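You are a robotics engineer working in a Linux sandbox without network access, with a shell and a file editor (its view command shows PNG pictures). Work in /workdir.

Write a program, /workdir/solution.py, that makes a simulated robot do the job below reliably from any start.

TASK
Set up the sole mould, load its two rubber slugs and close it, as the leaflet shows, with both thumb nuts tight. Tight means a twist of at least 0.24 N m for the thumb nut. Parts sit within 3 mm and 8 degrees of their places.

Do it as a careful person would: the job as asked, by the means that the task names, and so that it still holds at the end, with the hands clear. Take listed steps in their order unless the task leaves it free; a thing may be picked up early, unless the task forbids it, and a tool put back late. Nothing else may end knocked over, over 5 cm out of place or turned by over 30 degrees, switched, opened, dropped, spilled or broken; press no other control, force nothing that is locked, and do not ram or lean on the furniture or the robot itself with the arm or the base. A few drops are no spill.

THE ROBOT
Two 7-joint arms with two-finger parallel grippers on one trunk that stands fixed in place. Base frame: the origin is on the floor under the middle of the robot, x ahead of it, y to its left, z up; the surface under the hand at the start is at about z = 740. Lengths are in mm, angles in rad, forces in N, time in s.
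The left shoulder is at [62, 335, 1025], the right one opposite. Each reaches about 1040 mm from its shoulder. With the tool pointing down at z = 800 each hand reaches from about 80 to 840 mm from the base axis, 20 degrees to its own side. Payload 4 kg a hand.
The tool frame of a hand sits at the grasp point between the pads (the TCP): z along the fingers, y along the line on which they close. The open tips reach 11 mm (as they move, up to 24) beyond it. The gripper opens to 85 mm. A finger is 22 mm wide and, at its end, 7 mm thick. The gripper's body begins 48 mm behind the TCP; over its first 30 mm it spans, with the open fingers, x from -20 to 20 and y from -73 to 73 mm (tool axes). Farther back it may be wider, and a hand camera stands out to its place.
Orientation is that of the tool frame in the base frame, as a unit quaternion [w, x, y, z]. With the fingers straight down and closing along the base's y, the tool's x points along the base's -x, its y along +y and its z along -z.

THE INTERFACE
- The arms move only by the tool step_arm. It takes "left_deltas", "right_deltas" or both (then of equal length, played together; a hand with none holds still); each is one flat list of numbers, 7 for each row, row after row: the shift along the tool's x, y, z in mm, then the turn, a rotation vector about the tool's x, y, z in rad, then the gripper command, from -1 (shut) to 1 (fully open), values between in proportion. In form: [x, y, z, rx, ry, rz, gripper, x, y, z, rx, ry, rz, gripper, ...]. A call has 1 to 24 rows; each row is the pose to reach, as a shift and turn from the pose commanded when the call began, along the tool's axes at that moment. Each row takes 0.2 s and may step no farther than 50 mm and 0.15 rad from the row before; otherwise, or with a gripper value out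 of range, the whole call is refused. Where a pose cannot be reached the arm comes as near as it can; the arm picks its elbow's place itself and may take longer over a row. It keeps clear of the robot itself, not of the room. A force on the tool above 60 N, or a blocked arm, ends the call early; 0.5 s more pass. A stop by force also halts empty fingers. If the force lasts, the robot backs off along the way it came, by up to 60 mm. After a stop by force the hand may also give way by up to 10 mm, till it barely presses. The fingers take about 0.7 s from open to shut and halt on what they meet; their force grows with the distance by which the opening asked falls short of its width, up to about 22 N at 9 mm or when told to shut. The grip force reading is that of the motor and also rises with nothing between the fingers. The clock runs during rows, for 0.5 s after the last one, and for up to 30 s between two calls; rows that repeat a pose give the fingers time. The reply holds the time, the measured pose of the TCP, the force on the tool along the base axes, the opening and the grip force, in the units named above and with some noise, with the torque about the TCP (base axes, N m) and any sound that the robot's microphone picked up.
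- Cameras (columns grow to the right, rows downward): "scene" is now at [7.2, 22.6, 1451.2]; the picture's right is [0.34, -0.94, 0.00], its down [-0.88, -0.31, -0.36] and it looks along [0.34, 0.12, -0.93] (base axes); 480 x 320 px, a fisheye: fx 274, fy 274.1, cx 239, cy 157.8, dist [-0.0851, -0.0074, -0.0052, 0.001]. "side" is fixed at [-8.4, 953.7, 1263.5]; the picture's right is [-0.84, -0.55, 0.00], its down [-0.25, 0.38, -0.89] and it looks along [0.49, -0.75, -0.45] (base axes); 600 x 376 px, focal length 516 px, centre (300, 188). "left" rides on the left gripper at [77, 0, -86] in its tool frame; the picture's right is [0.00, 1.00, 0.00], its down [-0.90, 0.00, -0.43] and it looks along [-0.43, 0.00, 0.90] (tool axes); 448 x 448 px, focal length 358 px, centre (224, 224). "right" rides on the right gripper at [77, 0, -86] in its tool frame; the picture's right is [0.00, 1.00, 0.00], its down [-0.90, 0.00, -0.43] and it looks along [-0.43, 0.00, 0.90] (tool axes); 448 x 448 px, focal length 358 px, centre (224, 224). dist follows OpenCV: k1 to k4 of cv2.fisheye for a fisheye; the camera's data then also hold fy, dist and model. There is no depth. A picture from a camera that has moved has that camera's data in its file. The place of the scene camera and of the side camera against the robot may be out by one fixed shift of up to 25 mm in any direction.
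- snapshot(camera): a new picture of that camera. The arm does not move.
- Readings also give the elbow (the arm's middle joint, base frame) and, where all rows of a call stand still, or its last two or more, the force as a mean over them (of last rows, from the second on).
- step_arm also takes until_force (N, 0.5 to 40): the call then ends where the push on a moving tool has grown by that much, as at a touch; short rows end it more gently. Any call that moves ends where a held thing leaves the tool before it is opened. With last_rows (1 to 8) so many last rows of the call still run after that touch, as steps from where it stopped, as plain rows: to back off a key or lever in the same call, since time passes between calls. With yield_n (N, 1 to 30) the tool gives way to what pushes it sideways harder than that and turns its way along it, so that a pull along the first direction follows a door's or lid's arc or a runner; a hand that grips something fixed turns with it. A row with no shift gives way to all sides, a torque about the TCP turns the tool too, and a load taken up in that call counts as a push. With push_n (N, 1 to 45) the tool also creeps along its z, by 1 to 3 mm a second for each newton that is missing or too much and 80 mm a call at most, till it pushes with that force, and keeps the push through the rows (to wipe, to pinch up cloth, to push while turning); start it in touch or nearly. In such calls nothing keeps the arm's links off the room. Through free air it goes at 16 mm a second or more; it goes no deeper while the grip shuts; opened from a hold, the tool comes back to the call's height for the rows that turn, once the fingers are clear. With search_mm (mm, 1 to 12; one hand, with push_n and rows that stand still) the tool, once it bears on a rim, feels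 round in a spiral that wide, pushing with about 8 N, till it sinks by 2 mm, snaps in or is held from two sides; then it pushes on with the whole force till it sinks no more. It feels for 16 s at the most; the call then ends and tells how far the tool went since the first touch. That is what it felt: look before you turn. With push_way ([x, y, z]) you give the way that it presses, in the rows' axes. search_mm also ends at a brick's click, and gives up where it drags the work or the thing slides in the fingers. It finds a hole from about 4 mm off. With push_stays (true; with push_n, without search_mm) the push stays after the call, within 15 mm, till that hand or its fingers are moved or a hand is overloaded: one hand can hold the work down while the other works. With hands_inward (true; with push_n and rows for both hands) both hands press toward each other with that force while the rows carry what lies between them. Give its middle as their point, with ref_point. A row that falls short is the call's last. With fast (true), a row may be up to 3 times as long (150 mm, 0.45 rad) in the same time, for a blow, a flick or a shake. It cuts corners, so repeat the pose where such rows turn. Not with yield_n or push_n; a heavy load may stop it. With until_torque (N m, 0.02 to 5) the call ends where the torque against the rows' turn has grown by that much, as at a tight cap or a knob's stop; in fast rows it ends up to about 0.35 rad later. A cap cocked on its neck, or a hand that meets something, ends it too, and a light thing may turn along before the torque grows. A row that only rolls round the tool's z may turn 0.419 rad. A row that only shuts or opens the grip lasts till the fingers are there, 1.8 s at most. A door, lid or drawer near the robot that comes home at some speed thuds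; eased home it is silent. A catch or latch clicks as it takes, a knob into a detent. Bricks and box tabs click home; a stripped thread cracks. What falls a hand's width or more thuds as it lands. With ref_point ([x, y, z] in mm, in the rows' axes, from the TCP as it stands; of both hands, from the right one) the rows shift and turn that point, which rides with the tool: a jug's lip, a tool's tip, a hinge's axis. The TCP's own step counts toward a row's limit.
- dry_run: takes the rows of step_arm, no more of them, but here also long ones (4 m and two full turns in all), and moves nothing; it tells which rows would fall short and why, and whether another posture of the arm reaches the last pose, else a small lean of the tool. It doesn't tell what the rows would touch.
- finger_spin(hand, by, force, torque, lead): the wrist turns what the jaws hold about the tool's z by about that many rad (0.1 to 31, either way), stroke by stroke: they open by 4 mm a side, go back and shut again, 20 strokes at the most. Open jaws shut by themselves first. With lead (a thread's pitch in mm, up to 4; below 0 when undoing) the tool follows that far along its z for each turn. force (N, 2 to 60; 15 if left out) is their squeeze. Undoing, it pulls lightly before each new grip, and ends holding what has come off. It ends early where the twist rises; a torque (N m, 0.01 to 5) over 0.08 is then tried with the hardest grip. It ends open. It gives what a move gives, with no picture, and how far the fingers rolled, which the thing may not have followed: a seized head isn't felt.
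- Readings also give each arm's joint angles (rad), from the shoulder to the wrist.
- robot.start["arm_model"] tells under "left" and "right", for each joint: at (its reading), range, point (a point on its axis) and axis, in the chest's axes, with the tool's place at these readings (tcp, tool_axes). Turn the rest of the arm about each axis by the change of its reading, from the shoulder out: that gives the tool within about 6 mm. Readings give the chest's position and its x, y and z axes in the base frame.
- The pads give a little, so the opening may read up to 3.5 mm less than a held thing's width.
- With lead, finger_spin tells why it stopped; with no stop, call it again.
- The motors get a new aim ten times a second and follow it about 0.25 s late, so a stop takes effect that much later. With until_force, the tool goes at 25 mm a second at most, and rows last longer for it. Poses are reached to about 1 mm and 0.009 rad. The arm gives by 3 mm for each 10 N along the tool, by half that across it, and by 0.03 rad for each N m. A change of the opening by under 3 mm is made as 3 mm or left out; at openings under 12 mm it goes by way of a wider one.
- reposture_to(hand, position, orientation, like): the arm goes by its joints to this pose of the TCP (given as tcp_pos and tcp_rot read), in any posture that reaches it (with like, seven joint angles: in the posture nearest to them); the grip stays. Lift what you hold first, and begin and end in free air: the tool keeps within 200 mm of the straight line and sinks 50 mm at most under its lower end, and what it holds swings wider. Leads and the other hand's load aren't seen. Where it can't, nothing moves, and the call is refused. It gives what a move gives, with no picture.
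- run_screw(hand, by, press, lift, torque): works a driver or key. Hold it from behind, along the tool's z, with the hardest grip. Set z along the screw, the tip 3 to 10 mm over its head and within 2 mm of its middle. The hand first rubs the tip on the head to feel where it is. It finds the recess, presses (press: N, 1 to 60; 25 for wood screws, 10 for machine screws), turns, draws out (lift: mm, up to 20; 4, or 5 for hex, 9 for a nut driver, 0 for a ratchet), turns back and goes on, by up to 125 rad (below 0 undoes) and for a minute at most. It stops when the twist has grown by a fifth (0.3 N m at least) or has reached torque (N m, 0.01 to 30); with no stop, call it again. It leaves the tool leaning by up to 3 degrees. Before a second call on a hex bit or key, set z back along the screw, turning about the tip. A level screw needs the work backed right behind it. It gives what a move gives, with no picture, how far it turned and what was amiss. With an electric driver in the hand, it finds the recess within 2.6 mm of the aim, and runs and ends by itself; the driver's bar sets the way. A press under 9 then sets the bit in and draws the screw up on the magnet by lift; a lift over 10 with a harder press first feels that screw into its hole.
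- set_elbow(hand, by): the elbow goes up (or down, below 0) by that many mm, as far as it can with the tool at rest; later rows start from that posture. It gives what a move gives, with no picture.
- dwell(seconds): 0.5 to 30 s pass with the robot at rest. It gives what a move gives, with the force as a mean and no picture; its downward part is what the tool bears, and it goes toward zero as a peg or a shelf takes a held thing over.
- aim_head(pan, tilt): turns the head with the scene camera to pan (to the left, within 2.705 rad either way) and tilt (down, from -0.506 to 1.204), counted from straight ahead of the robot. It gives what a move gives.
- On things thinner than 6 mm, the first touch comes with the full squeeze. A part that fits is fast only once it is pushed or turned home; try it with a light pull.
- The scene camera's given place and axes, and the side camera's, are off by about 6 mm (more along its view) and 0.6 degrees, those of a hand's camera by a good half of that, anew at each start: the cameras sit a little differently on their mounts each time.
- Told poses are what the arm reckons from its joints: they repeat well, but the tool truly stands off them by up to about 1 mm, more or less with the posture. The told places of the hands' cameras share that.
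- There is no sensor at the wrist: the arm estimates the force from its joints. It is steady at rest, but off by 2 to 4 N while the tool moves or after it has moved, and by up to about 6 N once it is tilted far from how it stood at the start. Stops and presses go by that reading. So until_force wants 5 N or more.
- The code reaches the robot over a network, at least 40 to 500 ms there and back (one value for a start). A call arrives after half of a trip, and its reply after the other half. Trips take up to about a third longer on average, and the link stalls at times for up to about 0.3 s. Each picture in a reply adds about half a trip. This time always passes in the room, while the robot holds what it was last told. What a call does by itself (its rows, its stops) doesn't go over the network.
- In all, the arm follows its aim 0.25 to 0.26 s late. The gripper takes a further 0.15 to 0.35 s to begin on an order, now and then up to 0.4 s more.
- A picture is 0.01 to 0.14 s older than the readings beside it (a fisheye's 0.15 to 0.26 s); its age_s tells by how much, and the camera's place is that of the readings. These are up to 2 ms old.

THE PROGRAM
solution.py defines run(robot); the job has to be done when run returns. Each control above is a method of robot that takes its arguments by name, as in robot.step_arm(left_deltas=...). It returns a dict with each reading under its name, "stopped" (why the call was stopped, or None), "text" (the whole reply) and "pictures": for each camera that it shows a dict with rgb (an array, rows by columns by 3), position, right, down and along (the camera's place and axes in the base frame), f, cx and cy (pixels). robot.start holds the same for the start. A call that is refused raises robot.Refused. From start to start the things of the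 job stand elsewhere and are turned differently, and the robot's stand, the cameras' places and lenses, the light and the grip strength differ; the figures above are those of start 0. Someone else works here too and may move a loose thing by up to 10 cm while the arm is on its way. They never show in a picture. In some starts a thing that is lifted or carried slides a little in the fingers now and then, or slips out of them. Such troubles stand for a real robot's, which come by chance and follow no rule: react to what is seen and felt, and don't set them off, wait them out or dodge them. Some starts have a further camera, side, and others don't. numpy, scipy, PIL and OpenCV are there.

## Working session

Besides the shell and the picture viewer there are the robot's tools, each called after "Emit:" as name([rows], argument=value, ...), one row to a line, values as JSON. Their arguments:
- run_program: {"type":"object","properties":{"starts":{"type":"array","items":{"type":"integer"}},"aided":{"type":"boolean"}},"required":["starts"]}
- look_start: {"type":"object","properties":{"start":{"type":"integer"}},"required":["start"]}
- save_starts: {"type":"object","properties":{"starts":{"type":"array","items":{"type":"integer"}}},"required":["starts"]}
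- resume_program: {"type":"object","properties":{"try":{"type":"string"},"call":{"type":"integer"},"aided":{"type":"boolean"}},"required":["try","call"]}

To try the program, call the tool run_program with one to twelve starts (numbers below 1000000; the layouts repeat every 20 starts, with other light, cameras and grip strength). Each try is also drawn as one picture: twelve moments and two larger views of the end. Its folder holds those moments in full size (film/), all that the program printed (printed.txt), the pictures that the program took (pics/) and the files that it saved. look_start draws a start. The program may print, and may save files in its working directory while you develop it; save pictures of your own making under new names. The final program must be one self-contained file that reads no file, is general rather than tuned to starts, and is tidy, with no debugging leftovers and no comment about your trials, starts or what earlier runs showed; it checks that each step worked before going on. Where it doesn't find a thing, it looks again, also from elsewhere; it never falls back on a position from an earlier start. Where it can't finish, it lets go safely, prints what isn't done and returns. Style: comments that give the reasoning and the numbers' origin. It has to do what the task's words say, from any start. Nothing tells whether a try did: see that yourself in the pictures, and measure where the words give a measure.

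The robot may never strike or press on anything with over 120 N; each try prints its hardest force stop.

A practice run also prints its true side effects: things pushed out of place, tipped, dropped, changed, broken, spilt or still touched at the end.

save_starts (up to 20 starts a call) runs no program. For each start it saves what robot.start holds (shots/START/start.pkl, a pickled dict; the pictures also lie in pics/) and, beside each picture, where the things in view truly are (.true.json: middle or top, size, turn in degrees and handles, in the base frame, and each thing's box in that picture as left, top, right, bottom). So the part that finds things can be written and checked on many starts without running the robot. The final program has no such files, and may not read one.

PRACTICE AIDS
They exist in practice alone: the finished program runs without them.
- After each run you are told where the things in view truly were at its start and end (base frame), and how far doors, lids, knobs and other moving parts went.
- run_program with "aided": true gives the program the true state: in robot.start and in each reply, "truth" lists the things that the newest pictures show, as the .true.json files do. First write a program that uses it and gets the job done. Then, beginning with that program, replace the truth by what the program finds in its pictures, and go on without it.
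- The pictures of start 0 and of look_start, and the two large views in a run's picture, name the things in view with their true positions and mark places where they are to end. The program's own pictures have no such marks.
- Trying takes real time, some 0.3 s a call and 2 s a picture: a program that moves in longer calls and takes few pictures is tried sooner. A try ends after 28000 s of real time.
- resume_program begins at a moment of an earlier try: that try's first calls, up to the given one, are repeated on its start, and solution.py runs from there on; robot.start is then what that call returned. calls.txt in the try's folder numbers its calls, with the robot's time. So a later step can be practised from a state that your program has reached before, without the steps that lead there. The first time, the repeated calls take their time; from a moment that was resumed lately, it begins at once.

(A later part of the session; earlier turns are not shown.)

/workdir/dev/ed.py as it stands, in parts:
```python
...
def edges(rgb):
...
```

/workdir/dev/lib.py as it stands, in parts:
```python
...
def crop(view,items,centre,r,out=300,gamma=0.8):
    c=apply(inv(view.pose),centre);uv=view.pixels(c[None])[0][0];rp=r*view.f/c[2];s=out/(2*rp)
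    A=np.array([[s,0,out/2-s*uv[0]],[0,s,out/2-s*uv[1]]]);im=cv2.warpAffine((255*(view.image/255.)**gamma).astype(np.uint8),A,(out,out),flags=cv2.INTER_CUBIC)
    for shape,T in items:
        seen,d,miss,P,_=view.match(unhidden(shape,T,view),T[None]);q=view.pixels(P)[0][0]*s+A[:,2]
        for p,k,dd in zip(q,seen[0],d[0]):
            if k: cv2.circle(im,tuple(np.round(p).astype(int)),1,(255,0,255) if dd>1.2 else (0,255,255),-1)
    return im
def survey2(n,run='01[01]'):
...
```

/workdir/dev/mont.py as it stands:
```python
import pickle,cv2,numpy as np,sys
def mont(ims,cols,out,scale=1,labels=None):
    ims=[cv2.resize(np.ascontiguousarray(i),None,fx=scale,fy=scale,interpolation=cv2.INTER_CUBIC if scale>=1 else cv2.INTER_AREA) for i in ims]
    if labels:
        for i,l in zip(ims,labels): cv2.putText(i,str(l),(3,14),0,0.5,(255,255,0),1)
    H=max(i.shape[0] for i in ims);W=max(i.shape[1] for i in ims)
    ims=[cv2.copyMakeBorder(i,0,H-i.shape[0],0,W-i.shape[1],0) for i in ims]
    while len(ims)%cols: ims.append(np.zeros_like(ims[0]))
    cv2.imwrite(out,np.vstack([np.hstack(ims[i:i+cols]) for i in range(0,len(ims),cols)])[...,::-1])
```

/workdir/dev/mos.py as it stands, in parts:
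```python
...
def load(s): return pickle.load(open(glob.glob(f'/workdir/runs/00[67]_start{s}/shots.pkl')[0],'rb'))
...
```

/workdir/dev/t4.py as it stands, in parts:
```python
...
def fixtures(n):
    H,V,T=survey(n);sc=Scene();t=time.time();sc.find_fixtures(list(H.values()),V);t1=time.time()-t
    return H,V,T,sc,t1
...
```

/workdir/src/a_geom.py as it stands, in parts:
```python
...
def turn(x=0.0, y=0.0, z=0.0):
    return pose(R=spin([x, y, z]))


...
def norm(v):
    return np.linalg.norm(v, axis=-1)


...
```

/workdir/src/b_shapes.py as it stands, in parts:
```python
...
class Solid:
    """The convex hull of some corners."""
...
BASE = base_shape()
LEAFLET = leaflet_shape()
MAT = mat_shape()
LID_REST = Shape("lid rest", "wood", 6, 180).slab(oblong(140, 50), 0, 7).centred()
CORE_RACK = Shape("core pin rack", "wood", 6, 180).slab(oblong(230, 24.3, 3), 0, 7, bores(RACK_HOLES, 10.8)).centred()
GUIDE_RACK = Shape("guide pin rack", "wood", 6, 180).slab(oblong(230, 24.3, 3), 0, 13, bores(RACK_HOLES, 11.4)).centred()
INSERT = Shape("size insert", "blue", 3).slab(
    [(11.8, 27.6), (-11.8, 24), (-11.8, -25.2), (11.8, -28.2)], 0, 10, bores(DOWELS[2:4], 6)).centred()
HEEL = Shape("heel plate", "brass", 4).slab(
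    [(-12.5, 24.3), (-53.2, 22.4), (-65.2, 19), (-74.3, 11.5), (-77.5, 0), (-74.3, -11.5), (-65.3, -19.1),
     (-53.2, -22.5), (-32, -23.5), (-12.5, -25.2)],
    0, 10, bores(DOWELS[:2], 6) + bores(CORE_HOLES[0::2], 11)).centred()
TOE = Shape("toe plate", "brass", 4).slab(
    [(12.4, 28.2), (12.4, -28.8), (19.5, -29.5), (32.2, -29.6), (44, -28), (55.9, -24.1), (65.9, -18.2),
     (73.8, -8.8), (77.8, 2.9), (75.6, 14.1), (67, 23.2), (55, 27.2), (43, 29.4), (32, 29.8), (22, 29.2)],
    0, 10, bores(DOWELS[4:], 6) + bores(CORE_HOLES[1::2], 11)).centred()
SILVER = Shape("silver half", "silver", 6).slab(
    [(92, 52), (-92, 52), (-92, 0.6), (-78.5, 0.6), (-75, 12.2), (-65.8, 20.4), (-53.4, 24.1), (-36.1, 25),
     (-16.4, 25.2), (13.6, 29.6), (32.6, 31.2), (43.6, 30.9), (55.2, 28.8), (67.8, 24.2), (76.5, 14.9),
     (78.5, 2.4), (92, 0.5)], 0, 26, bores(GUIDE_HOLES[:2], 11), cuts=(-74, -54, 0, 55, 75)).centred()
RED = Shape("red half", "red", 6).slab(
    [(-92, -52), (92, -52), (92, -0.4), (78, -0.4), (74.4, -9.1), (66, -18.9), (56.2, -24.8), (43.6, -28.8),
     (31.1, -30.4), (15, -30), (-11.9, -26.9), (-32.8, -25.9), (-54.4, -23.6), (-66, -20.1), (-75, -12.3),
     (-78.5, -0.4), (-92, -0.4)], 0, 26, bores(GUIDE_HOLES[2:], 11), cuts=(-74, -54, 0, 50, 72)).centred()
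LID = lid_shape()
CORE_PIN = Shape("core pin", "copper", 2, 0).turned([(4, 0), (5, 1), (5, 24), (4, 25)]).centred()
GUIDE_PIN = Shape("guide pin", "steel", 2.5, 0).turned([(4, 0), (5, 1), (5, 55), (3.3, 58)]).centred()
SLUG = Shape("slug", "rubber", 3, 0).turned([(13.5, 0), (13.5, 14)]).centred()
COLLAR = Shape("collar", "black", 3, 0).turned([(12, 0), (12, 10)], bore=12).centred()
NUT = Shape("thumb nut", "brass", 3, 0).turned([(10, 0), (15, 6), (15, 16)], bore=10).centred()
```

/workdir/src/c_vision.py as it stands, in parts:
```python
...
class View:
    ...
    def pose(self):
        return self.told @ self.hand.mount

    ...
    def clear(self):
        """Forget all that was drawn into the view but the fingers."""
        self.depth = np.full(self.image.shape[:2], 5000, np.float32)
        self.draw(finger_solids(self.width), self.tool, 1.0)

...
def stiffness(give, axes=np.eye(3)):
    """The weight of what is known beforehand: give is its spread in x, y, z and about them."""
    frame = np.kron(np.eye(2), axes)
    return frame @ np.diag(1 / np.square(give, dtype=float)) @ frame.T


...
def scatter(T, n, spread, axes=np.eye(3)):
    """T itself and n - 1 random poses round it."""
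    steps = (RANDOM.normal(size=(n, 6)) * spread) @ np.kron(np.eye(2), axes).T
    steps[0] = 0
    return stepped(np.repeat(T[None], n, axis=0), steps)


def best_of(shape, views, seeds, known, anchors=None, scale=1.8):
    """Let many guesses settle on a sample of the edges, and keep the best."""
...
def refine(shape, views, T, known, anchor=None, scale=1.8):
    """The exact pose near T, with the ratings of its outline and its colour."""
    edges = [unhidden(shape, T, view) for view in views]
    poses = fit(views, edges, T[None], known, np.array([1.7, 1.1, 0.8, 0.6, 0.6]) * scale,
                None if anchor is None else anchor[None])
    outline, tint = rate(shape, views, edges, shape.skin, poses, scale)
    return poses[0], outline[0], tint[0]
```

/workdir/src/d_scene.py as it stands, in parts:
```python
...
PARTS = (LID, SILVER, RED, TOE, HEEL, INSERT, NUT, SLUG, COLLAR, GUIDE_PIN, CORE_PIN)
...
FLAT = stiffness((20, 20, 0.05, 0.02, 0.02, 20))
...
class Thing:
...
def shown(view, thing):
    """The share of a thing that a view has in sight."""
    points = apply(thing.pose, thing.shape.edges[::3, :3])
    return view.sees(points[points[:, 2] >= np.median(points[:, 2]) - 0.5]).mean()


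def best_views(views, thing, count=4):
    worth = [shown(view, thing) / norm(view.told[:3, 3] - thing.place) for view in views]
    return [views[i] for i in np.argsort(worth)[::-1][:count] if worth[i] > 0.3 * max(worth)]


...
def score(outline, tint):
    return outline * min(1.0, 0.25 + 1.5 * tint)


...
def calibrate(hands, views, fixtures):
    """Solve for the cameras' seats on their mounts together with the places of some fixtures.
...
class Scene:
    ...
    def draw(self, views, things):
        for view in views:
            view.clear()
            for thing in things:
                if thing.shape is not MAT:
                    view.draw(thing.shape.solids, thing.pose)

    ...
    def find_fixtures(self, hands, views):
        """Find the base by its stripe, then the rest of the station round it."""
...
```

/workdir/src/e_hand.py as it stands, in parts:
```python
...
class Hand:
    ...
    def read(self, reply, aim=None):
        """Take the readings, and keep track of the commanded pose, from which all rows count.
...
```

Emit:
run_program(starts=[21,22,23,25,26,27,28,31,32,35,36,38], aided=true)

```text
start 21: the program ran to its end; ended at 191 s after 97 calls; force stops 0; side effects: none; picture: runs/011_start21/film.png
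truly, at the start (base frame, mm): guide pin middle [575.0, 76.0, 778.0], turned -90.0 degrees; guide pin middle [575.0, 12.0, 778.0], turned -90.0 degrees; guide pin middle [575.0, -52.0, 778.0], turned -90.0 degrees; guide pin middle [575.0, -116.0, 778.0], turned -90.0 degrees; core pin middle [302.0, 72.0, 761.0], turned -88.0 degrees; core pin middle [759.0, 0.0, 752.0], turned 171.0 degrees; core pin middle [520.0, -52.0, 761.0], turned -90.0 degrees; core pin middle [520.0, -116.0, 761.0], turned -90.0 degrees; heel tread plate middle [364.0, 61.0, 754.0], turned 12.0 degrees; size insert middle [460.0, 35.0, 754.0], turned 30.0 degrees; toe tread plate middle [448.0, -103.0, 754.0], turned -90.0 degrees; rubber slug middle [602.0, 210.0, 747.0], turned -8.0 degrees; rubber slug middle [372.0, 197.0, 747.0], turned -1.0 degrees; red cavity half middle [367.0, 604.0, 762.0], turned 97.0 degrees; silver cavity half middle [445.0, 557.0, 762.0], turned -91.0 degrees; mould lid middle [558.0, 555.0, 778.0], turned -91.0 degrees
truly, at the end (base frame, mm): guide pin middle [575.0, 76.0, 778.0], turned -90.0 degrees; guide pin middle [575.0, 12.0, 778.0], turned -90.0 degrees; guide pin middle [575.0, -52.0, 778.0], turned -90.0 degrees; guide pin middle [575.0, -116.0, 778.0], turned -90.0 degrees; core pin middle [302.0, 72.0, 761.0], turned -88.0 degrees; core pin middle [520.0, -52.0, 761.0], turned -90.0 degrees; core pin middle [520.0, -116.0, 761.0], turned -90.0 degrees; heel tread plate middle [364.0, 61.0, 754.0], turned 12.0 degrees; size insert middle [460.0, 35.0, 754.0], turned 30.0 degrees; toe tread plate middle [448.0, -103.0, 754.0], turned -90.0 degrees; rubber slug middle [602.0, 210.0, 747.0], turned -8.0 degrees; rubber slug middle [372.0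, 197.0, 747.0], turned -1.0 degrees; red cavity half middle [367.0, 604.0, 762.0], turned 97.0 degrees; silver cavity half middle [445.0, 557.0, 762.0], turned -91.0 degrees; mould lid middle [558.0, 555.0, 778.0], turned -91.0 degrees; clamp collar middle [276.0, -73.0, 745.0], turned 94.0 degrees

start 22: the program ran to its end; ended at 197 s after 88 calls; force stops 0; side effects: none; picture: runs/011_start22/film.png
truly, at the start (base frame, mm): guide pin middle [525.0, 26.0, 778.0], turned -90.0 degrees; guide pin middle [525.0, -38.0, 778.0], turned -90.0 degrees; guide pin middle [525.0, -102.0, 778.0], turned -90.0 degrees; guide pin middle [525.0, -166.0, 778.0], turned -90.0 degrees; core pin middle [534.0, 150.0, 752.0], turned -76.0 degrees; core pin middle [227.0, 29.0, 752.0], turned 92.0 degrees; core pin middle [470.0, -102.0, 761.0], turned -90.0 degrees; core pin middle [470.0, -166.0, 761.0], turned -90.0 degrees; heel tread plate middle [397.0, 15.0, 754.0], turned -90.0 degrees; size insert middle [398.0, -67.0, 754.0], turned -90.0 degrees; toe tread plate middle [398.0, -153.0, 754.0], turned -90.0 degrees; rubber slug middle [261.0, 223.0, 747.0], turned -23.0 degrees; rubber slug middle [311.0, 180.0, 747.0], turned -85.0 degrees; red cavity half middle [274.0, 406.0, 762.0], turned -100.0 degrees; silver cavity half middle [362.0, 512.0, 762.0], turned -92.0 degrees; mould lid middle [494.0, 586.0, 777.0], turned -87.0 degrees
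truly, at the end (base frame, mm): guide pin middle [525.0, 26.0, 778.0], turned -90.0 degrees; guide pin middle [525.0, -38.0, 778.0], turned -90.0 degrees; guide pin middle [525.0, -102.0, 778.0], turned -90.0 degrees; guide pin middle [525.0, -166.0, 778.0], turned -90.0 degrees; core pin middle [534.0, 150.0, 752.0], turned -76.0 degrees; core pin middle [227.0, 29.0, 752.0], turned 92.0 degrees; heel tread plate middle [397.0, 15.0, 754.0], turned -90.0 degrees; size insert middle [398.0, -67.0, 754.0], turned -90.0 degrees; toe tread plate middle [398.0, -153.0, 754.0], turned -90.0 degrees; rubber slug middle [261.0, 223.0, 747.0], turned -23.0 degrees; rubber slug middle [311.0, 180.0, 747.0], turned -85.0 degrees; red cavity half middle [274.0, 406.0, 762.0], turned -100.0 degrees; silver cavity half middle [362.0, 512.0, 762.0], turned -92.0 degrees; mould lid middle [494.0, 586.0, 777.0], turned -87.0 degrees; clamp collar middle [283.0, 279.0, 745.0], turned -42.0 degrees; clamp collar middle [498.0, -242.0, 745.0], turned 90.0 degrees

start 23: the program ran to its end; ended at 181 s after 91 calls; force stops 0; side effects: none; picture: runs/011_start23/film.png
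truly, at the start (base frame, mm): guide pin middle [575.0, -124.0, 778.0], turned -90.0 degrees; guide pin middle [575.0, -188.0, 778.0], turned -90.0 degrees; guide pin middle [575.0, -252.0, 778.0], turned -90.0 degrees; guide pin middle [575.0, -316.0, 778.0], turned -90.0 degrees; core pin middle [588.0, 36.0, 752.0], turned -86.0 degrees; core pin middle [520.0, -379.0, 752.0], turned -150.0 degrees; core pin middle [499.0, -291.0, 761.0], turned -47.0 degrees; core pin middle [520.0, -316.0, 761.0], turned -90.0 degrees; heel tread plate middle [448.0, -135.0, 754.0], turned -90.0 degrees; size insert middle [448.0, -217.0, 754.0], turned -90.0 degrees; toe tread plate middle [448.0, -303.0, 754.0], turned -90.0 degrees; rubber slug middle [588.0, -23.0, 747.0], turned -168.0 degrees; rubber slug middle [328.0, -271.0, 756.0], turned -23.0 degrees; red cavity half middle [324.0, 357.0, 762.0], turned -91.0 degrees; silver cavity half middle [409.0, 355.0, 762.0], turned -91.0 degrees; mould lid middle [556.0, 430.0, 777.0], turned -116.0 degrees
truly, at the end (base frame, mm): guide pin middle [575.0, -124.0, 778.0], turned -90.0 degrees; guide pin middle [575.0, -188.0, 778.0], turned -90.0 degrees; guide pin middle [575.0, -252.0, 778.0], turned -90.0 degrees; guide pin middle [575.0, -316.0, 778.0], turned -90.0 degrees; core pin middle [588.0, 36.0, 752.0], turned -86.0 degrees; core pin middle [520.0, -379.0, 752.0], turned -150.0 degrees; core pin middle [499.0, -291.0, 761.0], turned -47.0 degrees; heel tread plate middle [448.0, -135.0, 754.0], turned -90.0 degrees; size insert middle [448.0, -217.0, 754.0], turned -90.0 degrees; toe tread plate middle [448.0, -303.0, 754.0], turned -90.0 degrees; rubber slug middle [588.0, -23.0, 747.0], turned -168.0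 degrees; rubber slug middle [328.0, -271.0, 756.0], turned -23.0 degrees; red cavity half middle [324.0, 357.0, 762.0], turned -91.0 degrees; silver cavity half middle [409.0, 355.0, 762.0], turned -91.0 degrees; mould lid middle [556.0, 430.0, 777.0], turned -116.0 degrees; clamp collar middle [349.0, -181.0, 754.0], turned -108.0 degrees

start 25: the program ran to its end; ended at 175 s after 80 calls; force stops 0; side effects: none; picture: runs/011_start25/film.png
truly, at the start (base frame, mm): guide pin middle [525.0, -124.0, 778.0], turned -90.0 degrees; guide pin middle [525.0, -188.0, 778.0], turned -90.0 degrees; guide pin middle [525.0, -252.0, 778.0], turned -90.0 degrees; guide pin middle [525.0, -316.0, 778.0], turned -90.0 degrees; core pin middle [540.0, -26.0, 752.0], turned -114.0 degrees; core pin middle [275.0, -182.0, 761.0], turned 170.0 degrees; core pin middle [490.0, -303.0, 761.0], turned 34.0 degrees; core pin middle [451.0, -321.0, 761.0], turned 167.0 degrees; heel tread plate middle [297.0, 158.0, 745.0], turned 47.0 degrees; size insert middle [398.0, -217.0, 754.0], turned -90.0 degrees; toe tread plate middle [371.0, -296.0, 754.0], turned -33.0 degrees; rubber slug middle [257.0, -265.0, 756.0], turned 53.0 degrees; rubber slug middle [534.0, 70.0, 747.0], turned -1.0 degrees; red cavity half middle [273.0, 317.0, 762.0], turned 80.0 degrees; silver cavity half middle [375.0, 360.0, 762.0], turned -90.0 degrees; mould lid middle [488.0, 360.0, 778.0], turned -90.0 degrees
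truly, at the end (base frame, mm): guide pin middle [525.0, -124.0, 778.0], turned -90.0 degrees; guide pin middle [525.0, -188.0, 778.0], turned -90.0 degrees; guide pin middle [525.0, -252.0, 778.0], turned -90.0 degrees; guide pin middle [525.0, -316.0, 778.0], turned -90.0 degrees; core pin middle [540.0, -26.0, 752.0], turned -114.0 degrees; core pin middle [275.0, -182.0, 761.0], turned 170.0 degrees; core pin middle [490.0, -303.0, 761.0], turned 34.0 degrees; core pin middle [451.0, -321.0, 761.0], turned 167.0 degrees; heel tread plate middle [297.0, 158.0, 745.0], turned 47.0 degrees; size insert middle [398.0, -217.0, 754.0], turned -90.0 degrees; toe tread plate middle [371.0, -296.0, 754.0], turned -33.0 degrees; rubber slug middle [257.0, -265.0, 756.0], turned 53.0 degrees; rubber slug middle [534.0, 70.0, 747.0], turned -1.0 degrees; red cavity half middle [273.0, 317.0, 762.0], turned 80.0 degrees; silver cavity half middle [375.0, 360.0, 762.0], turned -90.0 degrees; mould lid middle [488.0, 360.0, 778.0], turned -90.0 degrees

start 26: the program ran to its end; ended at 187 s after 95 calls; force stops 0; side effects: none; picture: runs/011_start26/film.png
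truly, at the start (base frame, mm): guide pin middle [575.0, 76.0, 778.0], turned -90.0 degrees; guide pin middle [575.0, 12.0, 778.0], turned -90.0 degrees; guide pin middle [575.0, -52.0, 778.0], turned -90.0 degrees; guide pin middle [575.0, -116.0, 778.0], turned -90.0 degrees; core pin middle [362.0, -18.0, 761.0], turned -16.0 degrees; core pin middle [697.0, -207.0, 752.0], turned -120.0 degrees; core pin middle [520.0, -52.0, 761.0], turned -90.0 degrees; core pin middle [520.0, -116.0, 761.0], turned -90.0 degrees; heel tread plate middle [725.0, -95.0, 745.0], turned -95.0 degrees; size insert middle [468.0, -20.0, 754.0], turned -66.0 degrees; toe tread plate middle [448.0, -103.0, 754.0], turned -90.0 degrees; rubber slug middle [351.0, 297.0, 747.0], turned -46.0 degrees; rubber slug middle [478.0, -208.0, 747.0], turned -43.0 degrees; red cavity half middle [356.0, 539.0, 762.0], turned -87.0 degrees; silver cavity half middle [439.0, 559.0, 762.0], turned -86.0 degrees; mould lid middle [589.0, 611.0, 776.0], turned 90.0 degrees
truly, at the end (base frame, mm): guide pin middle [575.0, 76.0, 778.0], turned -90.0 degrees; guide pin middle [575.0, 12.0, 778.0], turned -90.0 degrees; guide pin middle [575.0, -52.0, 778.0], turned -90.0 degrees; guide pin middle [575.0, -116.0, 778.0], turned -90.0 degrees; core pin middle [362.0, -18.0, 761.0], turned -16.0 degrees; heel tread plate middle [725.0, -95.0, 745.0], turned -95.0 degrees; size insert middle [468.0, -20.0, 754.0], turned -66.0 degrees; toe tread plate middle [448.0, -103.0, 754.0], turned -90.0 degrees; rubber slug middle [351.0, 297.0, 747.0], turned -46.0 degrees; rubber slug middle [478.0, -208.0, 747.0], turned -43.0 degrees; red cavity half middle [356.0, 539.0, 762.0], turned -87.0 degrees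; silver cavity half middle [439.0, 559.0, 762.0], turned -86.0 degrees; mould lid middle [589.0, 611.0, 776.0], turned 90.0 degrees; clamp collar middle [603.0, 155.0, 745.0], turned -154.0 degrees; clamp collar middle [293.0, 245.0, 745.0], turned 167.0 degrees; thumb nut middle [511.0, 122.0, 753.0], turned 71.0 degrees

start 27: the program ran to its end; ended at 173 s after 90 calls; force stops 0; side effects: none; picture: runs/011_start27/film.png
truly, at the start (base frame, mm): guide pin middle [625.0, -24.0, 778.0], turned -90.0 degrees; guide pin middle [625.0, -88.0, 778.0], turned -90.0 degrees; guide pin middle [625.0, -152.0, 778.0], turned -90.0 degrees; guide pin middle [625.0, -216.0, 778.0], turned -90.0 degrees; core pin middle [651.0, 167.0, 752.0], turned -38.0 degrees; core pin middle [438.0, 123.0, 752.0], turned 150.0 degrees; core pin middle [570.0, -152.0, 761.0], turned -90.0 degrees; core pin middle [570.0, -216.0, 761.0], turned -90.0 degrees; heel tread plate middle [415.0, -81.0, 754.0], turned 111.0 degrees; size insert middle [521.0, -128.0, 754.0], turned -117.0 degrees; toe tread plate middle [498.0, -203.0, 754.0], turned -90.0 degrees; rubber slug middle [424.0, -244.0, 756.0], turned -127.0 degrees; rubber slug middle [764.0, -210.0, 747.0], turned -37.0 degrees; red cavity half middle [345.0, 533.0, 761.0], turned -87.0 degrees; silver cavity half middle [468.0, 489.0, 762.0], turned 84.0 degrees; mould lid middle [648.0, 503.0, 775.0], turned -2.0 degrees
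truly, at the end (base frame, mm): guide pin middle [625.0, -24.0, 778.0], turned -90.0 degrees; guide pin middle [625.0, -88.0, 778.0], turned -90.0 degrees; guide pin middle [625.0, -152.0, 778.0], turned -90.0 degrees; guide pin middle [625.0, -216.0, 778.0], turned -90.0 degrees; core pin middle [651.0, 167.0, 752.0], turned -38.0 degrees; core pin middle [438.0, 123.0, 752.0], turned 150.0 degrees; core pin middle [570.0, -152.0, 761.0], turned -90.0 degrees; core pin middle [570.0, -216.0, 761.0], turned -90.0 degrees; heel tread plate middle [415.0, -81.0, 754.0], turned 111.0 degrees; size insert middle [521.0, -128.0, 754.0], turned -117.0 degrees; toe tread plate middle [498.0, -203.0, 754.0], turned -90.0 degrees; rubber slug middle [424.0, -244.0, 756.0], turned -127.0 degrees; rubber slug middle [764.0, -210.0, 747.0], turned -37.0 degrees; red cavity half middle [345.0, 533.0, 761.0], turned -87.0 degrees; silver cavity half middle [468.0, 489.0, 762.0], turned 84.0 degrees; mould lid middle [648.0, 503.0, 775.0], turned -2.0 degrees

start 28: the program ran to its end; ended at 207 s after 85 calls; force stops 0; side effects: none; picture: runs/011_start28/film.png
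truly, at the start (base frame, mm): guide pin middle [525.0, -74.0, 778.0], turned -90.0 degrees; guide pin middle [525.0, -138.0, 778.0], turned -90.0 degrees; guide pin middle [525.0, -202.0, 778.0], turned -90.0 degrees; guide pin middle [525.0, -266.0, 778.0], turned -90.0 degrees; core pin middle [297.0, 171.0, 752.0], turned 33.0 degrees; core pin middle [579.0, -296.0, 752.0], turned 29.0 degrees; core pin middle [470.0, -202.0, 761.0], turned -90.0 degrees; core pin middle [470.0, -266.0, 761.0], turned -90.0 degrees; heel tread plate middle [299.0, 64.0, 745.0], turned -152.0 degrees; size insert middle [372.0, -198.0, 754.0], turned -107.0 degrees; toe tread plate middle [411.0, -288.0, 754.0], turned -72.0 degrees; rubber slug middle [317.0, 220.0, 747.0], turned 65.0 degrees; rubber slug middle [239.0, -8.0, 747.0], turned -60.0 degrees; red cavity half middle [278.0, 400.0, 762.0], turned -92.0 degrees; silver cavity half middle [364.0, 397.0, 762.0], turned -92.0 degrees; mould lid middle [476.0, 394.0, 778.0], turned -92.0 degrees
truly, at the end (base frame, mm): guide pin middle [525.0, -74.0, 778.0], turned -90.0 degrees; guide pin middle [525.0, -138.0, 778.0], turned -90.0 degrees; guide pin middle [525.0, -202.0, 778.0], turned -90.0 degrees; guide pin middle [525.0, -266.0, 778.0], turned -90.0 degrees; core pin middle [297.0, 171.0, 752.0], turned 33.0 degrees; core pin middle [579.0, -296.0, 752.0], turned 29.0 degrees; core pin middle [470.0, -202.0, 761.0], turned -90.0 degrees; core pin middle [470.0, -266.0, 761.0], turned -90.0 degrees; heel tread plate middle [299.0, 64.0, 745.0], turned -152.0 degrees; size insert middle [372.0, -198.0, 754.0], turned -107.0 degrees; toe tread plate middle [411.0, -288.0, 754.0], turned -72.0 degrees; rubber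 slug middle [317.0, 220.0, 747.0], turned 65.0 degrees; rubber slug middle [239.0, -8.0, 747.0], turned -60.0 degrees; red cavity half middle [278.0, 400.0, 762.0], turned -92.0 degrees; silver cavity half middle [364.0, 397.0, 762.0], turned -92.0 degrees; mould lid middle [476.0, 394.0, 778.0], turned -92.0 degrees

start 31: the program ran to its end; ended at 198 s after 88 calls; force stops 0; side effects: none; picture: runs/011_start31/film.png
truly, at the start (base frame, mm): guide pin middle [625.0, -24.0, 778.0], turned -90.0 degrees; guide pin middle [625.0, -88.0, 778.0], turned -90.0 degrees; guide pin middle [625.0, -152.0, 778.0], turned -90.0 degrees; guide pin middle [625.0, -216.0, 778.0], turned -90.0 degrees; core pin middle [356.0, 101.0, 752.0], turned -12.0 degrees; core pin middle [629.0, 138.0, 752.0], turned 46.0 degrees; core pin middle [563.0, -244.0, 761.0], turned 170.0 degrees; core pin middle [570.0, -216.0, 761.0], turned -90.0 degrees; heel tread plate middle [731.0, -190.0, 745.0], turned -96.0 degrees; size insert middle [437.0, -77.0, 754.0], turned -127.0 degrees; toe tread plate middle [479.0, -202.0, 754.0], turned -172.0 degrees; rubber slug middle [420.0, 204.0, 747.0], turned 99.0 degrees; rubber slug middle [343.0, 145.0, 747.0], turned 3.0 degrees; red cavity half middle [363.0, 312.0, 762.0], turned -89.0 degrees; silver cavity half middle [464.0, 454.0, 762.0], turned -89.0 degrees; mould lid middle [629.0, 530.0, 775.0], turned 122.0 degrees
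truly, at the end (base frame, mm): guide pin middle [625.0, -24.0, 778.0], turned -90.0 degrees; guide pin middle [625.0, -88.0, 778.0], turned -90.0 degrees; guide pin middle [625.0, -152.0, 778.0], turned -90.0 degrees; guide pin middle [625.0, -216.0, 778.0], turned -90.0 degrees; core pin middle [356.0, 101.0, 752.0], turned -12.0 degrees; core pin middle [629.0, 138.0, 752.0], turned 46.0 degrees; core pin middle [563.0, -244.0, 761.0], turned 170.0 degrees; core pin middle [570.0, -216.0, 761.0], turned -90.0 degrees; heel tread plate middle [731.0, -190.0, 745.0], turned -96.0 degrees; size insert middle [437.0, -77.0, 754.0], turned -127.0 degrees; toe tread plate middle [479.0, -202.0, 754.0], turned -172.0 degrees; rubber slug middle [420.0, 204.0, 747.0], turned 99.0 degrees; rubber slug middle [343.0, 145.0, 747.0], turned 3.0 degrees; red cavity half middle [363.0, 312.0, 762.0], turned -89.0 degrees; silver cavity half middle [464.0, 454.0, 762.0], turned -89.0 degrees; mould lid middle [629.0, 530.0, 775.0], turned 122.0 degrees

start 32: the program ran to its end; ended at 185 s after 93 calls; force stops 0; side effects: none; picture: runs/011_start32/film.png
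truly, at the start (base frame, mm): guide pin middle [625.0, 76.0, 778.0], turned -90.0 degrees; guide pin middle [625.0, 12.0, 778.0], turned -90.0 degrees; guide pin middle [625.0, -52.0, 778.0], turned -90.0 degrees; guide pin middle [625.0, -116.0, 778.0], turned -90.0 degrees; core pin middle [399.0, 213.0, 752.0], turned -165.0 degrees; core pin middle [772.0, -131.0, 752.0], turned -140.0 degrees; core pin middle [570.0, -52.0, 761.0], turned -90.0 degrees; core pin middle [570.0, -116.0, 761.0], turned -90.0 degrees; heel tread plate middle [362.0, -14.0, 754.0], turned -166.0 degrees; size insert middle [498.0, -17.0, 754.0], turned -90.0 degrees; toe tread plate middle [498.0, -103.0, 754.0], turned -90.0 degrees; rubber slug middle [600.0, -225.0, 747.0], turned 102.0 degrees; rubber slug middle [370.0, 84.0, 756.0], turned -77.0 degrees; red cavity half middle [364.0, 503.0, 762.0], turned -92.0 degrees; silver cavity half middle [470.0, 514.0, 762.0], turned -113.0 degrees; mould lid middle [653.0, 616.0, 772.0], turned -91.0 degrees
truly, at the end (base frame, mm): guide pin middle [625.0, 76.0, 778.0], turned -90.0 degrees; guide pin middle [625.0, 12.0, 778.0], turned -90.0 degrees; guide pin middle [625.0, -52.0, 778.0], turned -90.0 degrees; guide pin middle [625.0, -116.0, 778.0], turned -90.0 degrees; core pin middle [399.0, 213.0, 752.0], turned -165.0 degrees; core pin middle [772.0, -131.0, 752.0], turned -140.0 degrees; core pin middle [570.0, -52.0, 761.0], turned -90.0 degrees; heel tread plate middle [362.0, -14.0, 754.0], turned -166.0 degrees; size insert middle [498.0, -17.0, 754.0], turned -90.0 degrees; toe tread plate middle [498.0, -103.0, 754.0], turned -90.0 degrees; rubber slug middle [600.0, -225.0, 747.0], turned 102.0 degrees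; rubber slug middle [370.0, 84.0, 756.0], turned -77.0 degrees; red cavity half middle [364.0, 503.0, 762.0], turned -92.0 degrees; silver cavity half middle [470.0, 514.0, 762.0], turned -113.0 degrees; mould lid middle [653.0, 616.0, 772.0], turned -91.0 degrees; clamp collar middle [510.0, -241.0, 745.0], turned 163.0 degrees

start 35: the program ran to its end; ended at 207 s after 90 calls; force stops 0; side effects: none; picture: runs/011_start35/film.png
truly, at the start (base frame, mm): guide pin middle [575.0, -24.0, 778.0], turned -90.0 degrees; guide pin middle [575.0, -88.0, 778.0], turned -90.0 degrees; guide pin middle [575.0, -152.0, 778.0], turned -90.0 degrees; guide pin middle [575.0, -216.0, 778.0], turned -90.0 degrees; core pin middle [287.0, 65.0, 752.0], turned -27.0 degrees; core pin middle [276.0, -128.0, 745.0], turned 92.0 degrees; core pin middle [520.0, -152.0, 761.0], turned -90.0 degrees; core pin middle [520.0, -216.0, 761.0], turned -90.0 degrees; heel tread plate middle [366.0, -333.0, 745.0], turned -146.0 degrees; size insert middle [448.0, -117.0, 754.0], turned -90.0 degrees; toe tread plate middle [448.0, -203.0, 754.0], turned -90.0 degrees; rubber slug middle [321.0, -213.0, 756.0], turned -139.0 degrees; rubber slug middle [335.0, 86.0, 747.0], turned 104.0 degrees; red cavity half middle [339.0, 385.0, 762.0], turned 79.0 degrees; silver cavity half middle [453.0, 450.0, 762.0], turned -88.0 degrees; mould lid middle [556.0, 529.0, 778.0], turned 93.0 degrees
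truly, at the end (base frame, mm): guide pin middle [575.0, -24.0, 778.0], turned -90.0 degrees; guide pin middle [575.0, -88.0, 778.0], turned -90.0 degrees; guide pin middle [575.0, -152.0, 778.0], turned -90.0 degrees; guide pin middle [575.0, -216.0, 778.0], turned -90.0 degrees; core pin middle [287.0, 65.0, 752.0], turned -27.0 degrees; core pin middle [276.0, -128.0, 745.0], turned 92.0 degrees; heel tread plate middle [366.0, -333.0, 745.0], turned -146.0 degrees; size insert middle [448.0, -117.0, 754.0], turned -90.0 degrees; toe tread plate middle [448.0, -203.0, 754.0], turned -90.0 degrees; rubber slug middle [321.0, -213.0, 756.0], turned -139.0 degrees; rubber slug middle [335.0, 86.0, 747.0], turned 104.0 degrees; red cavity half middle [339.0, 385.0, 762.0], turned 79.0 degrees; silver cavity half middle [453.0, 450.0, 762.0], turned -88.0 degrees; mould lid middle [556.0, 529.0, 778.0], turned 93.0 degrees; clamp collar middle [320.0, -39.0, 754.0], turned 120.0 degrees; clamp collar middle [475.0, -27.0, 754.0], turned 68.0 degrees

start 36: the program ran to its end; ended at 177 s after 76 calls; force stops 0; side effects: none; picture: runs/011_start36/film.png
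truly, at the start (base frame, mm): guide pin middle [575.0, 26.0, 778.0], turned -90.0 degrees; guide pin middle [575.0, -38.0, 778.0], turned -90.0 degrees; guide pin middle [575.0, -102.0, 778.0], turned -90.0 degrees; guide pin middle [575.0, -166.0, 778.0], turned -90.0 degrees; core pin middle [298.0, 256.0, 752.0], turned -137.0 degrees; core pin middle [711.0, -157.0, 752.0], turned 128.0 degrees; core pin middle [520.0, -102.0, 761.0], turned -90.0 degrees; core pin middle [520.0, -166.0, 761.0], turned -90.0 degrees; heel tread plate middle [319.0, -5.0, 754.0], turned 71.0 degrees; size insert middle [413.0, -62.0, 754.0], turned 55.0 degrees; toe tread plate middle [448.0, -153.0, 754.0], turned -90.0 degrees; rubber slug middle [358.0, 89.0, 747.0], turned 69.0 degrees; rubber slug middle [465.0, -263.0, 747.0], turned -146.0 degrees; red cavity half middle [340.0, 510.0, 762.0], turned -90.0 degrees; silver cavity half middle [425.0, 510.0, 762.0], turned -90.0 degrees; mould lid middle [538.0, 510.0, 778.0], turned -90.0 degrees
truly, at the end (base frame, mm): guide pin middle [575.0, 26.0, 778.0], turned -90.0 degrees; guide pin middle [575.0, -38.0, 778.0], turned -90.0 degrees; guide pin middle [575.0, -102.0, 778.0], turned -90.0 degrees; guide pin middle [575.0, -166.0, 778.0], turned -90.0 degrees; core pin middle [298.0, 256.0, 752.0], turned -137.0 degrees; core pin middle [711.0, -157.0, 752.0], turned 128.0 degrees; core pin middle [520.0, -102.0, 761.0], turned -90.0 degrees; core pin middle [520.0, -166.0, 761.0], turned -90.0 degrees; heel tread plate middle [319.0, -5.0, 754.0], turned 71.0 degrees; size insert middle [413.0, -62.0, 754.0], turned 55.0 degrees; toe tread plate middle [448.0, -153.0, 754.0], turned -90.0 degrees; rubber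 slug middle [358.0, 89.0, 747.0], turned 69.0 degrees; rubber slug middle [465.0, -263.0, 747.0], turned -146.0 degrees; red cavity half middle [340.0, 510.0, 762.0], turned -90.0 degrees; silver cavity half middle [425.0, 510.0, 762.0], turned -90.0 degrees; mould lid middle [538.0, 510.0, 778.0], turned -90.0 degrees

start 38: the program ran to its end; ended at 204 s after 88 calls; force stops 0; side effects: none; picture: runs/011_start38/film.png
truly, at the start (base frame, mm): guide pin middle [525.0, 26.0, 778.0], turned -90.0 degrees; guide pin middle [525.0, -38.0, 778.0], turned -90.0 degrees; guide pin middle [525.0, -102.0, 778.0], turned -90.0 degrees; guide pin middle [525.0, -166.0, 778.0], turned -90.0 degrees; core pin middle [293.0, 292.0, 752.0], turned 138.0 degrees; core pin middle [672.0, -245.0, 752.0], turned 91.0 degrees; core pin middle [470.0, -102.0, 761.0], turned -90.0 degrees; core pin middle [470.0, -166.0, 761.0], turned -90.0 degrees; heel tread plate middle [407.0, -278.0, 745.0], turned 140.0 degrees; size insert middle [354.0, -48.0, 754.0], turned -8.0 degrees; toe tread plate middle [398.0, -153.0, 754.0], turned -90.0 degrees; rubber slug middle [541.0, -220.0, 753.0], turned 173.0 degrees; rubber slug middle [426.0, 2.0, 756.0], turned 108.0 degrees; red cavity half middle [268.0, 559.0, 762.0], turned 95.0 degrees; silver cavity half middle [368.0, 495.0, 762.0], turned 95.0 degrees; mould lid middle [493.0, 532.0, 778.0], turned -98.0 degrees
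truly, at the end (base frame, mm): guide pin middle [525.0, 26.0, 778.0], turned -90.0 degrees; guide pin middle [525.0, -38.0, 778.0], turned -90.0 degrees; guide pin middle [525.0, -102.0, 778.0], turned -90.0 degrees; guide pin middle [525.0, -166.0, 778.0], turned -90.0 degrees; core pin middle [293.0, 292.0, 752.0], turned 138.0 degrees; heel tread plate middle [407.0, -278.0, 745.0], turned 140.0 degrees; size insert middle [354.0, -48.0, 754.0], turned -8.0 degrees; toe tread plate middle [398.0, -153.0, 754.0], turned -90.0 degrees; rubber slug middle [541.0, -220.0, 753.0], turned 173.0 degrees; rubber slug middle [426.0, 2.0, 756.0], turned 108.0 degrees; red cavity half middle [268.0, 559.0, 762.0], turned 95.0 degrees; silver cavity half middle [368.0, 495.0, 762.0], turned 95.0 degrees; mould lid middle [493.0, 532.0, 778.0], turned -98.0 degrees; clamp collar middle [325.0, -102.0, 754.0], turned -90.0 degrees; clamp collar middle [291.0, -187.0, 754.0], turned 126.0 degrees; thumb nut middle [286.0, 129.0, 748.0], turned -121.0 degrees
```

```bash
cat /workdir/runs/011*/printed.txt | head
```

```text
(no output)
```

```bash
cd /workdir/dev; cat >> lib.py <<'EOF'
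NM={'core pin':CORE_PIN,'guide pin':GUIDE_PIN,'heel tread plate':HEEL,'toe tread plate':TOE,'size insert':INSERT,'rubber slug':SLUG,'red cavity half':RED,'silver cavity half':SILVER,'mould lid':LID,'clamp collar':COLLAR,'thumb nut':NUT}
BYNAME={s.name:s for s in (*PARTS,BASE,MAT,LEAFLET,CORE_RACK,GUIDE_RACK,LID_REST)}
STARTS=[20,21,22,23,25,26,27,28,29,31,32,35,36,38]
def cal(n,fresh=False):
    import os
    H,V,T=survey2(n);sc=Scene();f=f'/workdir/dev/cal{n}.pkl'
    if os.path.exists(f) and not fresh:
        F,M=pickle.load(open(f,'rb'));sc.fixtures=[Thing(BYNAME[a],b,c) for a,b,c in F]
        for k in H: H[k].mount=M[k]
    else:
        sc.find_fixtures(list(H.values()),[v for v in V if v.tag=='survey'])
        W=[v for v in V if v.tag in('survey','calib')];sc.draw(W,[sc.fixtures[-1]]);calibrate(list(H.values()),W,sc.fixtures[:3])
        for t in sc.fixtures[3:]:
            if t.shape is not LID_REST: t.pose,*r=refine(t.shape,best_views(W,t,8),t.pose,FLAT,scale=2.5);t.score=score(*r)
        pickle.dump(([(t.shape.name,t.pose,t.score) for t in sc.fixtures],{k:h.mount for k,h in H.items()}),open(f,'wb'))
    for v in V: v.clear()
    return H,V,T,sc
EOF
cat > par.sh <<'EOF'
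export OMP_NUM_THREADS=1 OPENBLAS_NUM_THREADS=1
(python3 $1 20 21 22 23 25 26 27 > o1.txt 2>&1 & python3 $1 28 29 31 32 35 36 38 > o2.txt 2>&1; wait); cat o1.txt o2.txt
EOF
cat > t11.py <<'EOF'
exec(open('lib.py').read())
for n in map(int,sys.argv[1:]):
    H,V,T,sc=cal(n,True);g=np.mean([t['centre'] for t in T if t['name']=='guide pin'],0)
    print(n,(sc.fixtures[2].place-g)[:2].round(1),(sc.fixtures[0].place-g)[:2].round(1),[f'{t.score:.2f}' for t in sc.fixtures[3:]],[v.tag[6:] for v in V if 'close' in v.tag][::2])
EOF
sh par.sh t11.py
```

```text
20 [-0.3  0.2] [-86.6 291.2] ['0.83', '0.81', '1.00', '0.81'] []
21 [-0.3 -0.6] [-83.8 288.9] ['0.62', '0.77', '1.00', '0.77'] ['red cavity half', 'heel tread plate', 'core pin']
22 [0.4 0.4] [-83.3 290.3] ['0.62', '0.79', '1.00', '0.59'] ['core pin', 'heel tread plate', 'red cavity half']
23 [-0.4  0.7] [-86.3 290.6] ['0.80', '0.63', '1.00', '0.86'] ['silver cavity half', 'clamp collar', 'rubber slug']
25 [1.2 0. ] [-82.9 289.7] ['0.88', '0.78', '1.00', '0.76'] ['silver cavity half', 'guide pin', 'rubber slug']
26 [-0.7  0.3] [-87.  290.7] ['0.73', '0.80', '1.00', '0.79'] ['clamp collar', 'toe tread plate', 'rubber slug']
27 [-0.6 -0.2] [-85.4 289.2] ['0.79', '0.83', '1.00', '0.85'] ['mould lid', 'size insert', 'heel tread plate']
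28 [0.3 0.2] [-83.9 291. ] ['0.93', '0.81', '1.00', '0.82'] ['core pin', 'guide pin', 'mould lid']
29 [0.3 0. ] [-84.  289.7] ['0.72', '0.67', '1.00', '0.81'] []
31 [0.8 0.5] [-85.8 290.5] ['0.64', '0.79', '1.00', '0.80'] ['silver cavity half', 'core pin', 'rubber slug']
32 [ 0.3 -0.1] [-83.6 290.1] ['0.53', '0.79', '1.00', '0.80'] ['silver cavity half', 'mould lid', 'rubber slug']
35 [-1.2  0.2] [-86.  288.6] ['0.76', '0.77', '1.00', '0.77'] ['core pin', 'rubber slug', 'red cavity half']
36 [-0.3  0.8] [-86.5 289.2] ['0.87', '0.76', '1.00', '0.75'] ['size insert', 'heel tread plate', 'mould lid']
38 [ 0.4 -0.2] [-83.6 288.6] ['0.66', '0.80', '1.00', '0.73'] ['guide pin', 'toe tread plate', 'red cavity half']
```

```bash
cd /workdir/dev; cat > t12.py <<'EOF'
exec(open('lib.py').read())
import copy
def scaled(sh,s):
    c=copy.copy(sh);c.edges=sh.edges.copy();c.edges[:,:3]*=s;c.edges[:,12]*=s[0];c.solids=[Solid(x.corners*s) for x in sh.solids];return c
obs={s.name:[] for s in PARTS}
K=stiffness((3,3,3,.05,.05,5))
for n in STARTS:
    H,V,T,sc=cal(n);V=[v for v in V if v.tag!='survey']
    for t in T:
        sh=NM[t['name']]
        if t['tilt']: continue
        P=pose(t['centre'])@turn(z=t['yaw']);th=Thing(sh,P)
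        vs=[v for v in V if shown(v,th)>.9 and norm(v.pose[:3,3]-P[:3,3])<(330 if sh.radius>60 else 215) and v.hand.side=='left']
        if len(vs)>=2:
            P1=refine(sh,vs,best_of(sh,vs,scatter(P,20,(1,1,1,0,0,1)),K),K)[0];obs[sh.name].append((vs,P1,P))
for sh in PARTS:
    O=obs[sh.name][:8]
    if not O: print(sh.name,'none');continue
    def f(d):
        c=scaled(sh,1+np.array(d)/sh.size);r=[refine(c,vs,P,K,scale=1.3) for vs,P,_ in O];return np.mean([x[1] for x in r]),np.mean([x[0][2,3]-o[2][2,3] for x,o in zip(r,O)])
    d=np.zeros(3);s0=f(d)
    for it in range(2):
        for ax in ([(1,1,0),(0,0,1)] if sh.repeats==0 else np.eye(3)):
            c=[d+np.array(ax)*k for k in (np.arange(-2,2.1,.5) if it==0 else (-.5,-.25,0,.25,.5))];d=c[np.argmax([f(x)[0] for x in c])]
    print(sh.name,len(O),sh.size,d,np.round(s0,2),np.round(f(d),2))
EOF
python3 t12.py
```

```text
lid 2 [240. 104.  44.] [ 0.25  0.   -2.5 ] [ 0.8  -0.24] [ 0.83 -1.07]
silver half 4 [184.   51.5  26. ] [0.   0.   0.25] [ 0.86 -0.14] [ 0.86 -0.25]
red half 5 [184.   51.6  26. ] [ 0.  0. -1.] [0.81 0.02] [0.83 0.45]
toe plate 2 [65.4 59.4 10. ] [ 0.   0.  -0.5] [0.78 0.39] [0.78 0.62]
heel plate 4 [65.  49.5 10. ] [ 0.    0.   -0.25] [ 0.83 -0.14] [ 0.83 -0.03]
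size insert 2 [23.6 55.8 10. ] [0. 0. 0.] [ 0.9  -0.41] [ 0.9  -0.41]
thumb nut none
slug 7 [27. 27. 14.] [-2.  -2.   0.5] [ 0.43 -0.47] [ 0.71 -0.29]
collar 3 [24. 24. 10.] [-0.5  -0.5  -0.25] [ 0.73 -0.37] [ 0.8  -0.28]
guide pin 4 [10. 10. 58.] [ 0.   0.  -2.5] [0.56 0.54] [0.58 1.38]
core pin 8 [10. 10. 25.] [-0.25 -0.25 -0.75] [0.64 0.46] [0.66 0.78]
```

```bash
cd /workdir/dev; cat > t13.py <<'EOF'
exec(open('lib.py').read())
K=stiffness((3,3,.3,.05,.05,5));ims=[]
for n,name in((23,'rubber slug'),(26,'rubber slug'),(25,'guide pin'),(38,'guide pin'),(22,'core pin'),(35,'core pin'),(26,'clamp collar'),(28,'mould lid')):
    H,V,T,sc=cal(n);vs=[v for v in V if v.tag=='close '+name];sh=NM[name]
    c=vs[0].pose[:3,3]+vs[0].pose[:3,2]*170
    t=min([t for t in T if t['name']==name],key=lambda t:norm(t['centre']-c));P=pose(t['centre'])@turn(z=t['yaw'])
    P=refine(sh,vs,best_of(sh,vs,scatter(P,20,(1,1,0,0,0,1)),K),K)[0]
    ims+=[crop(v,[(sh,P)],P[:3,3]+(0,0,10*(sh is LID)),min(sh.radius*1.25,65),290) for v in vs]
mont(ims,6,'o.png')
EOF
python3 t13.py
```

```text
(no output)
```

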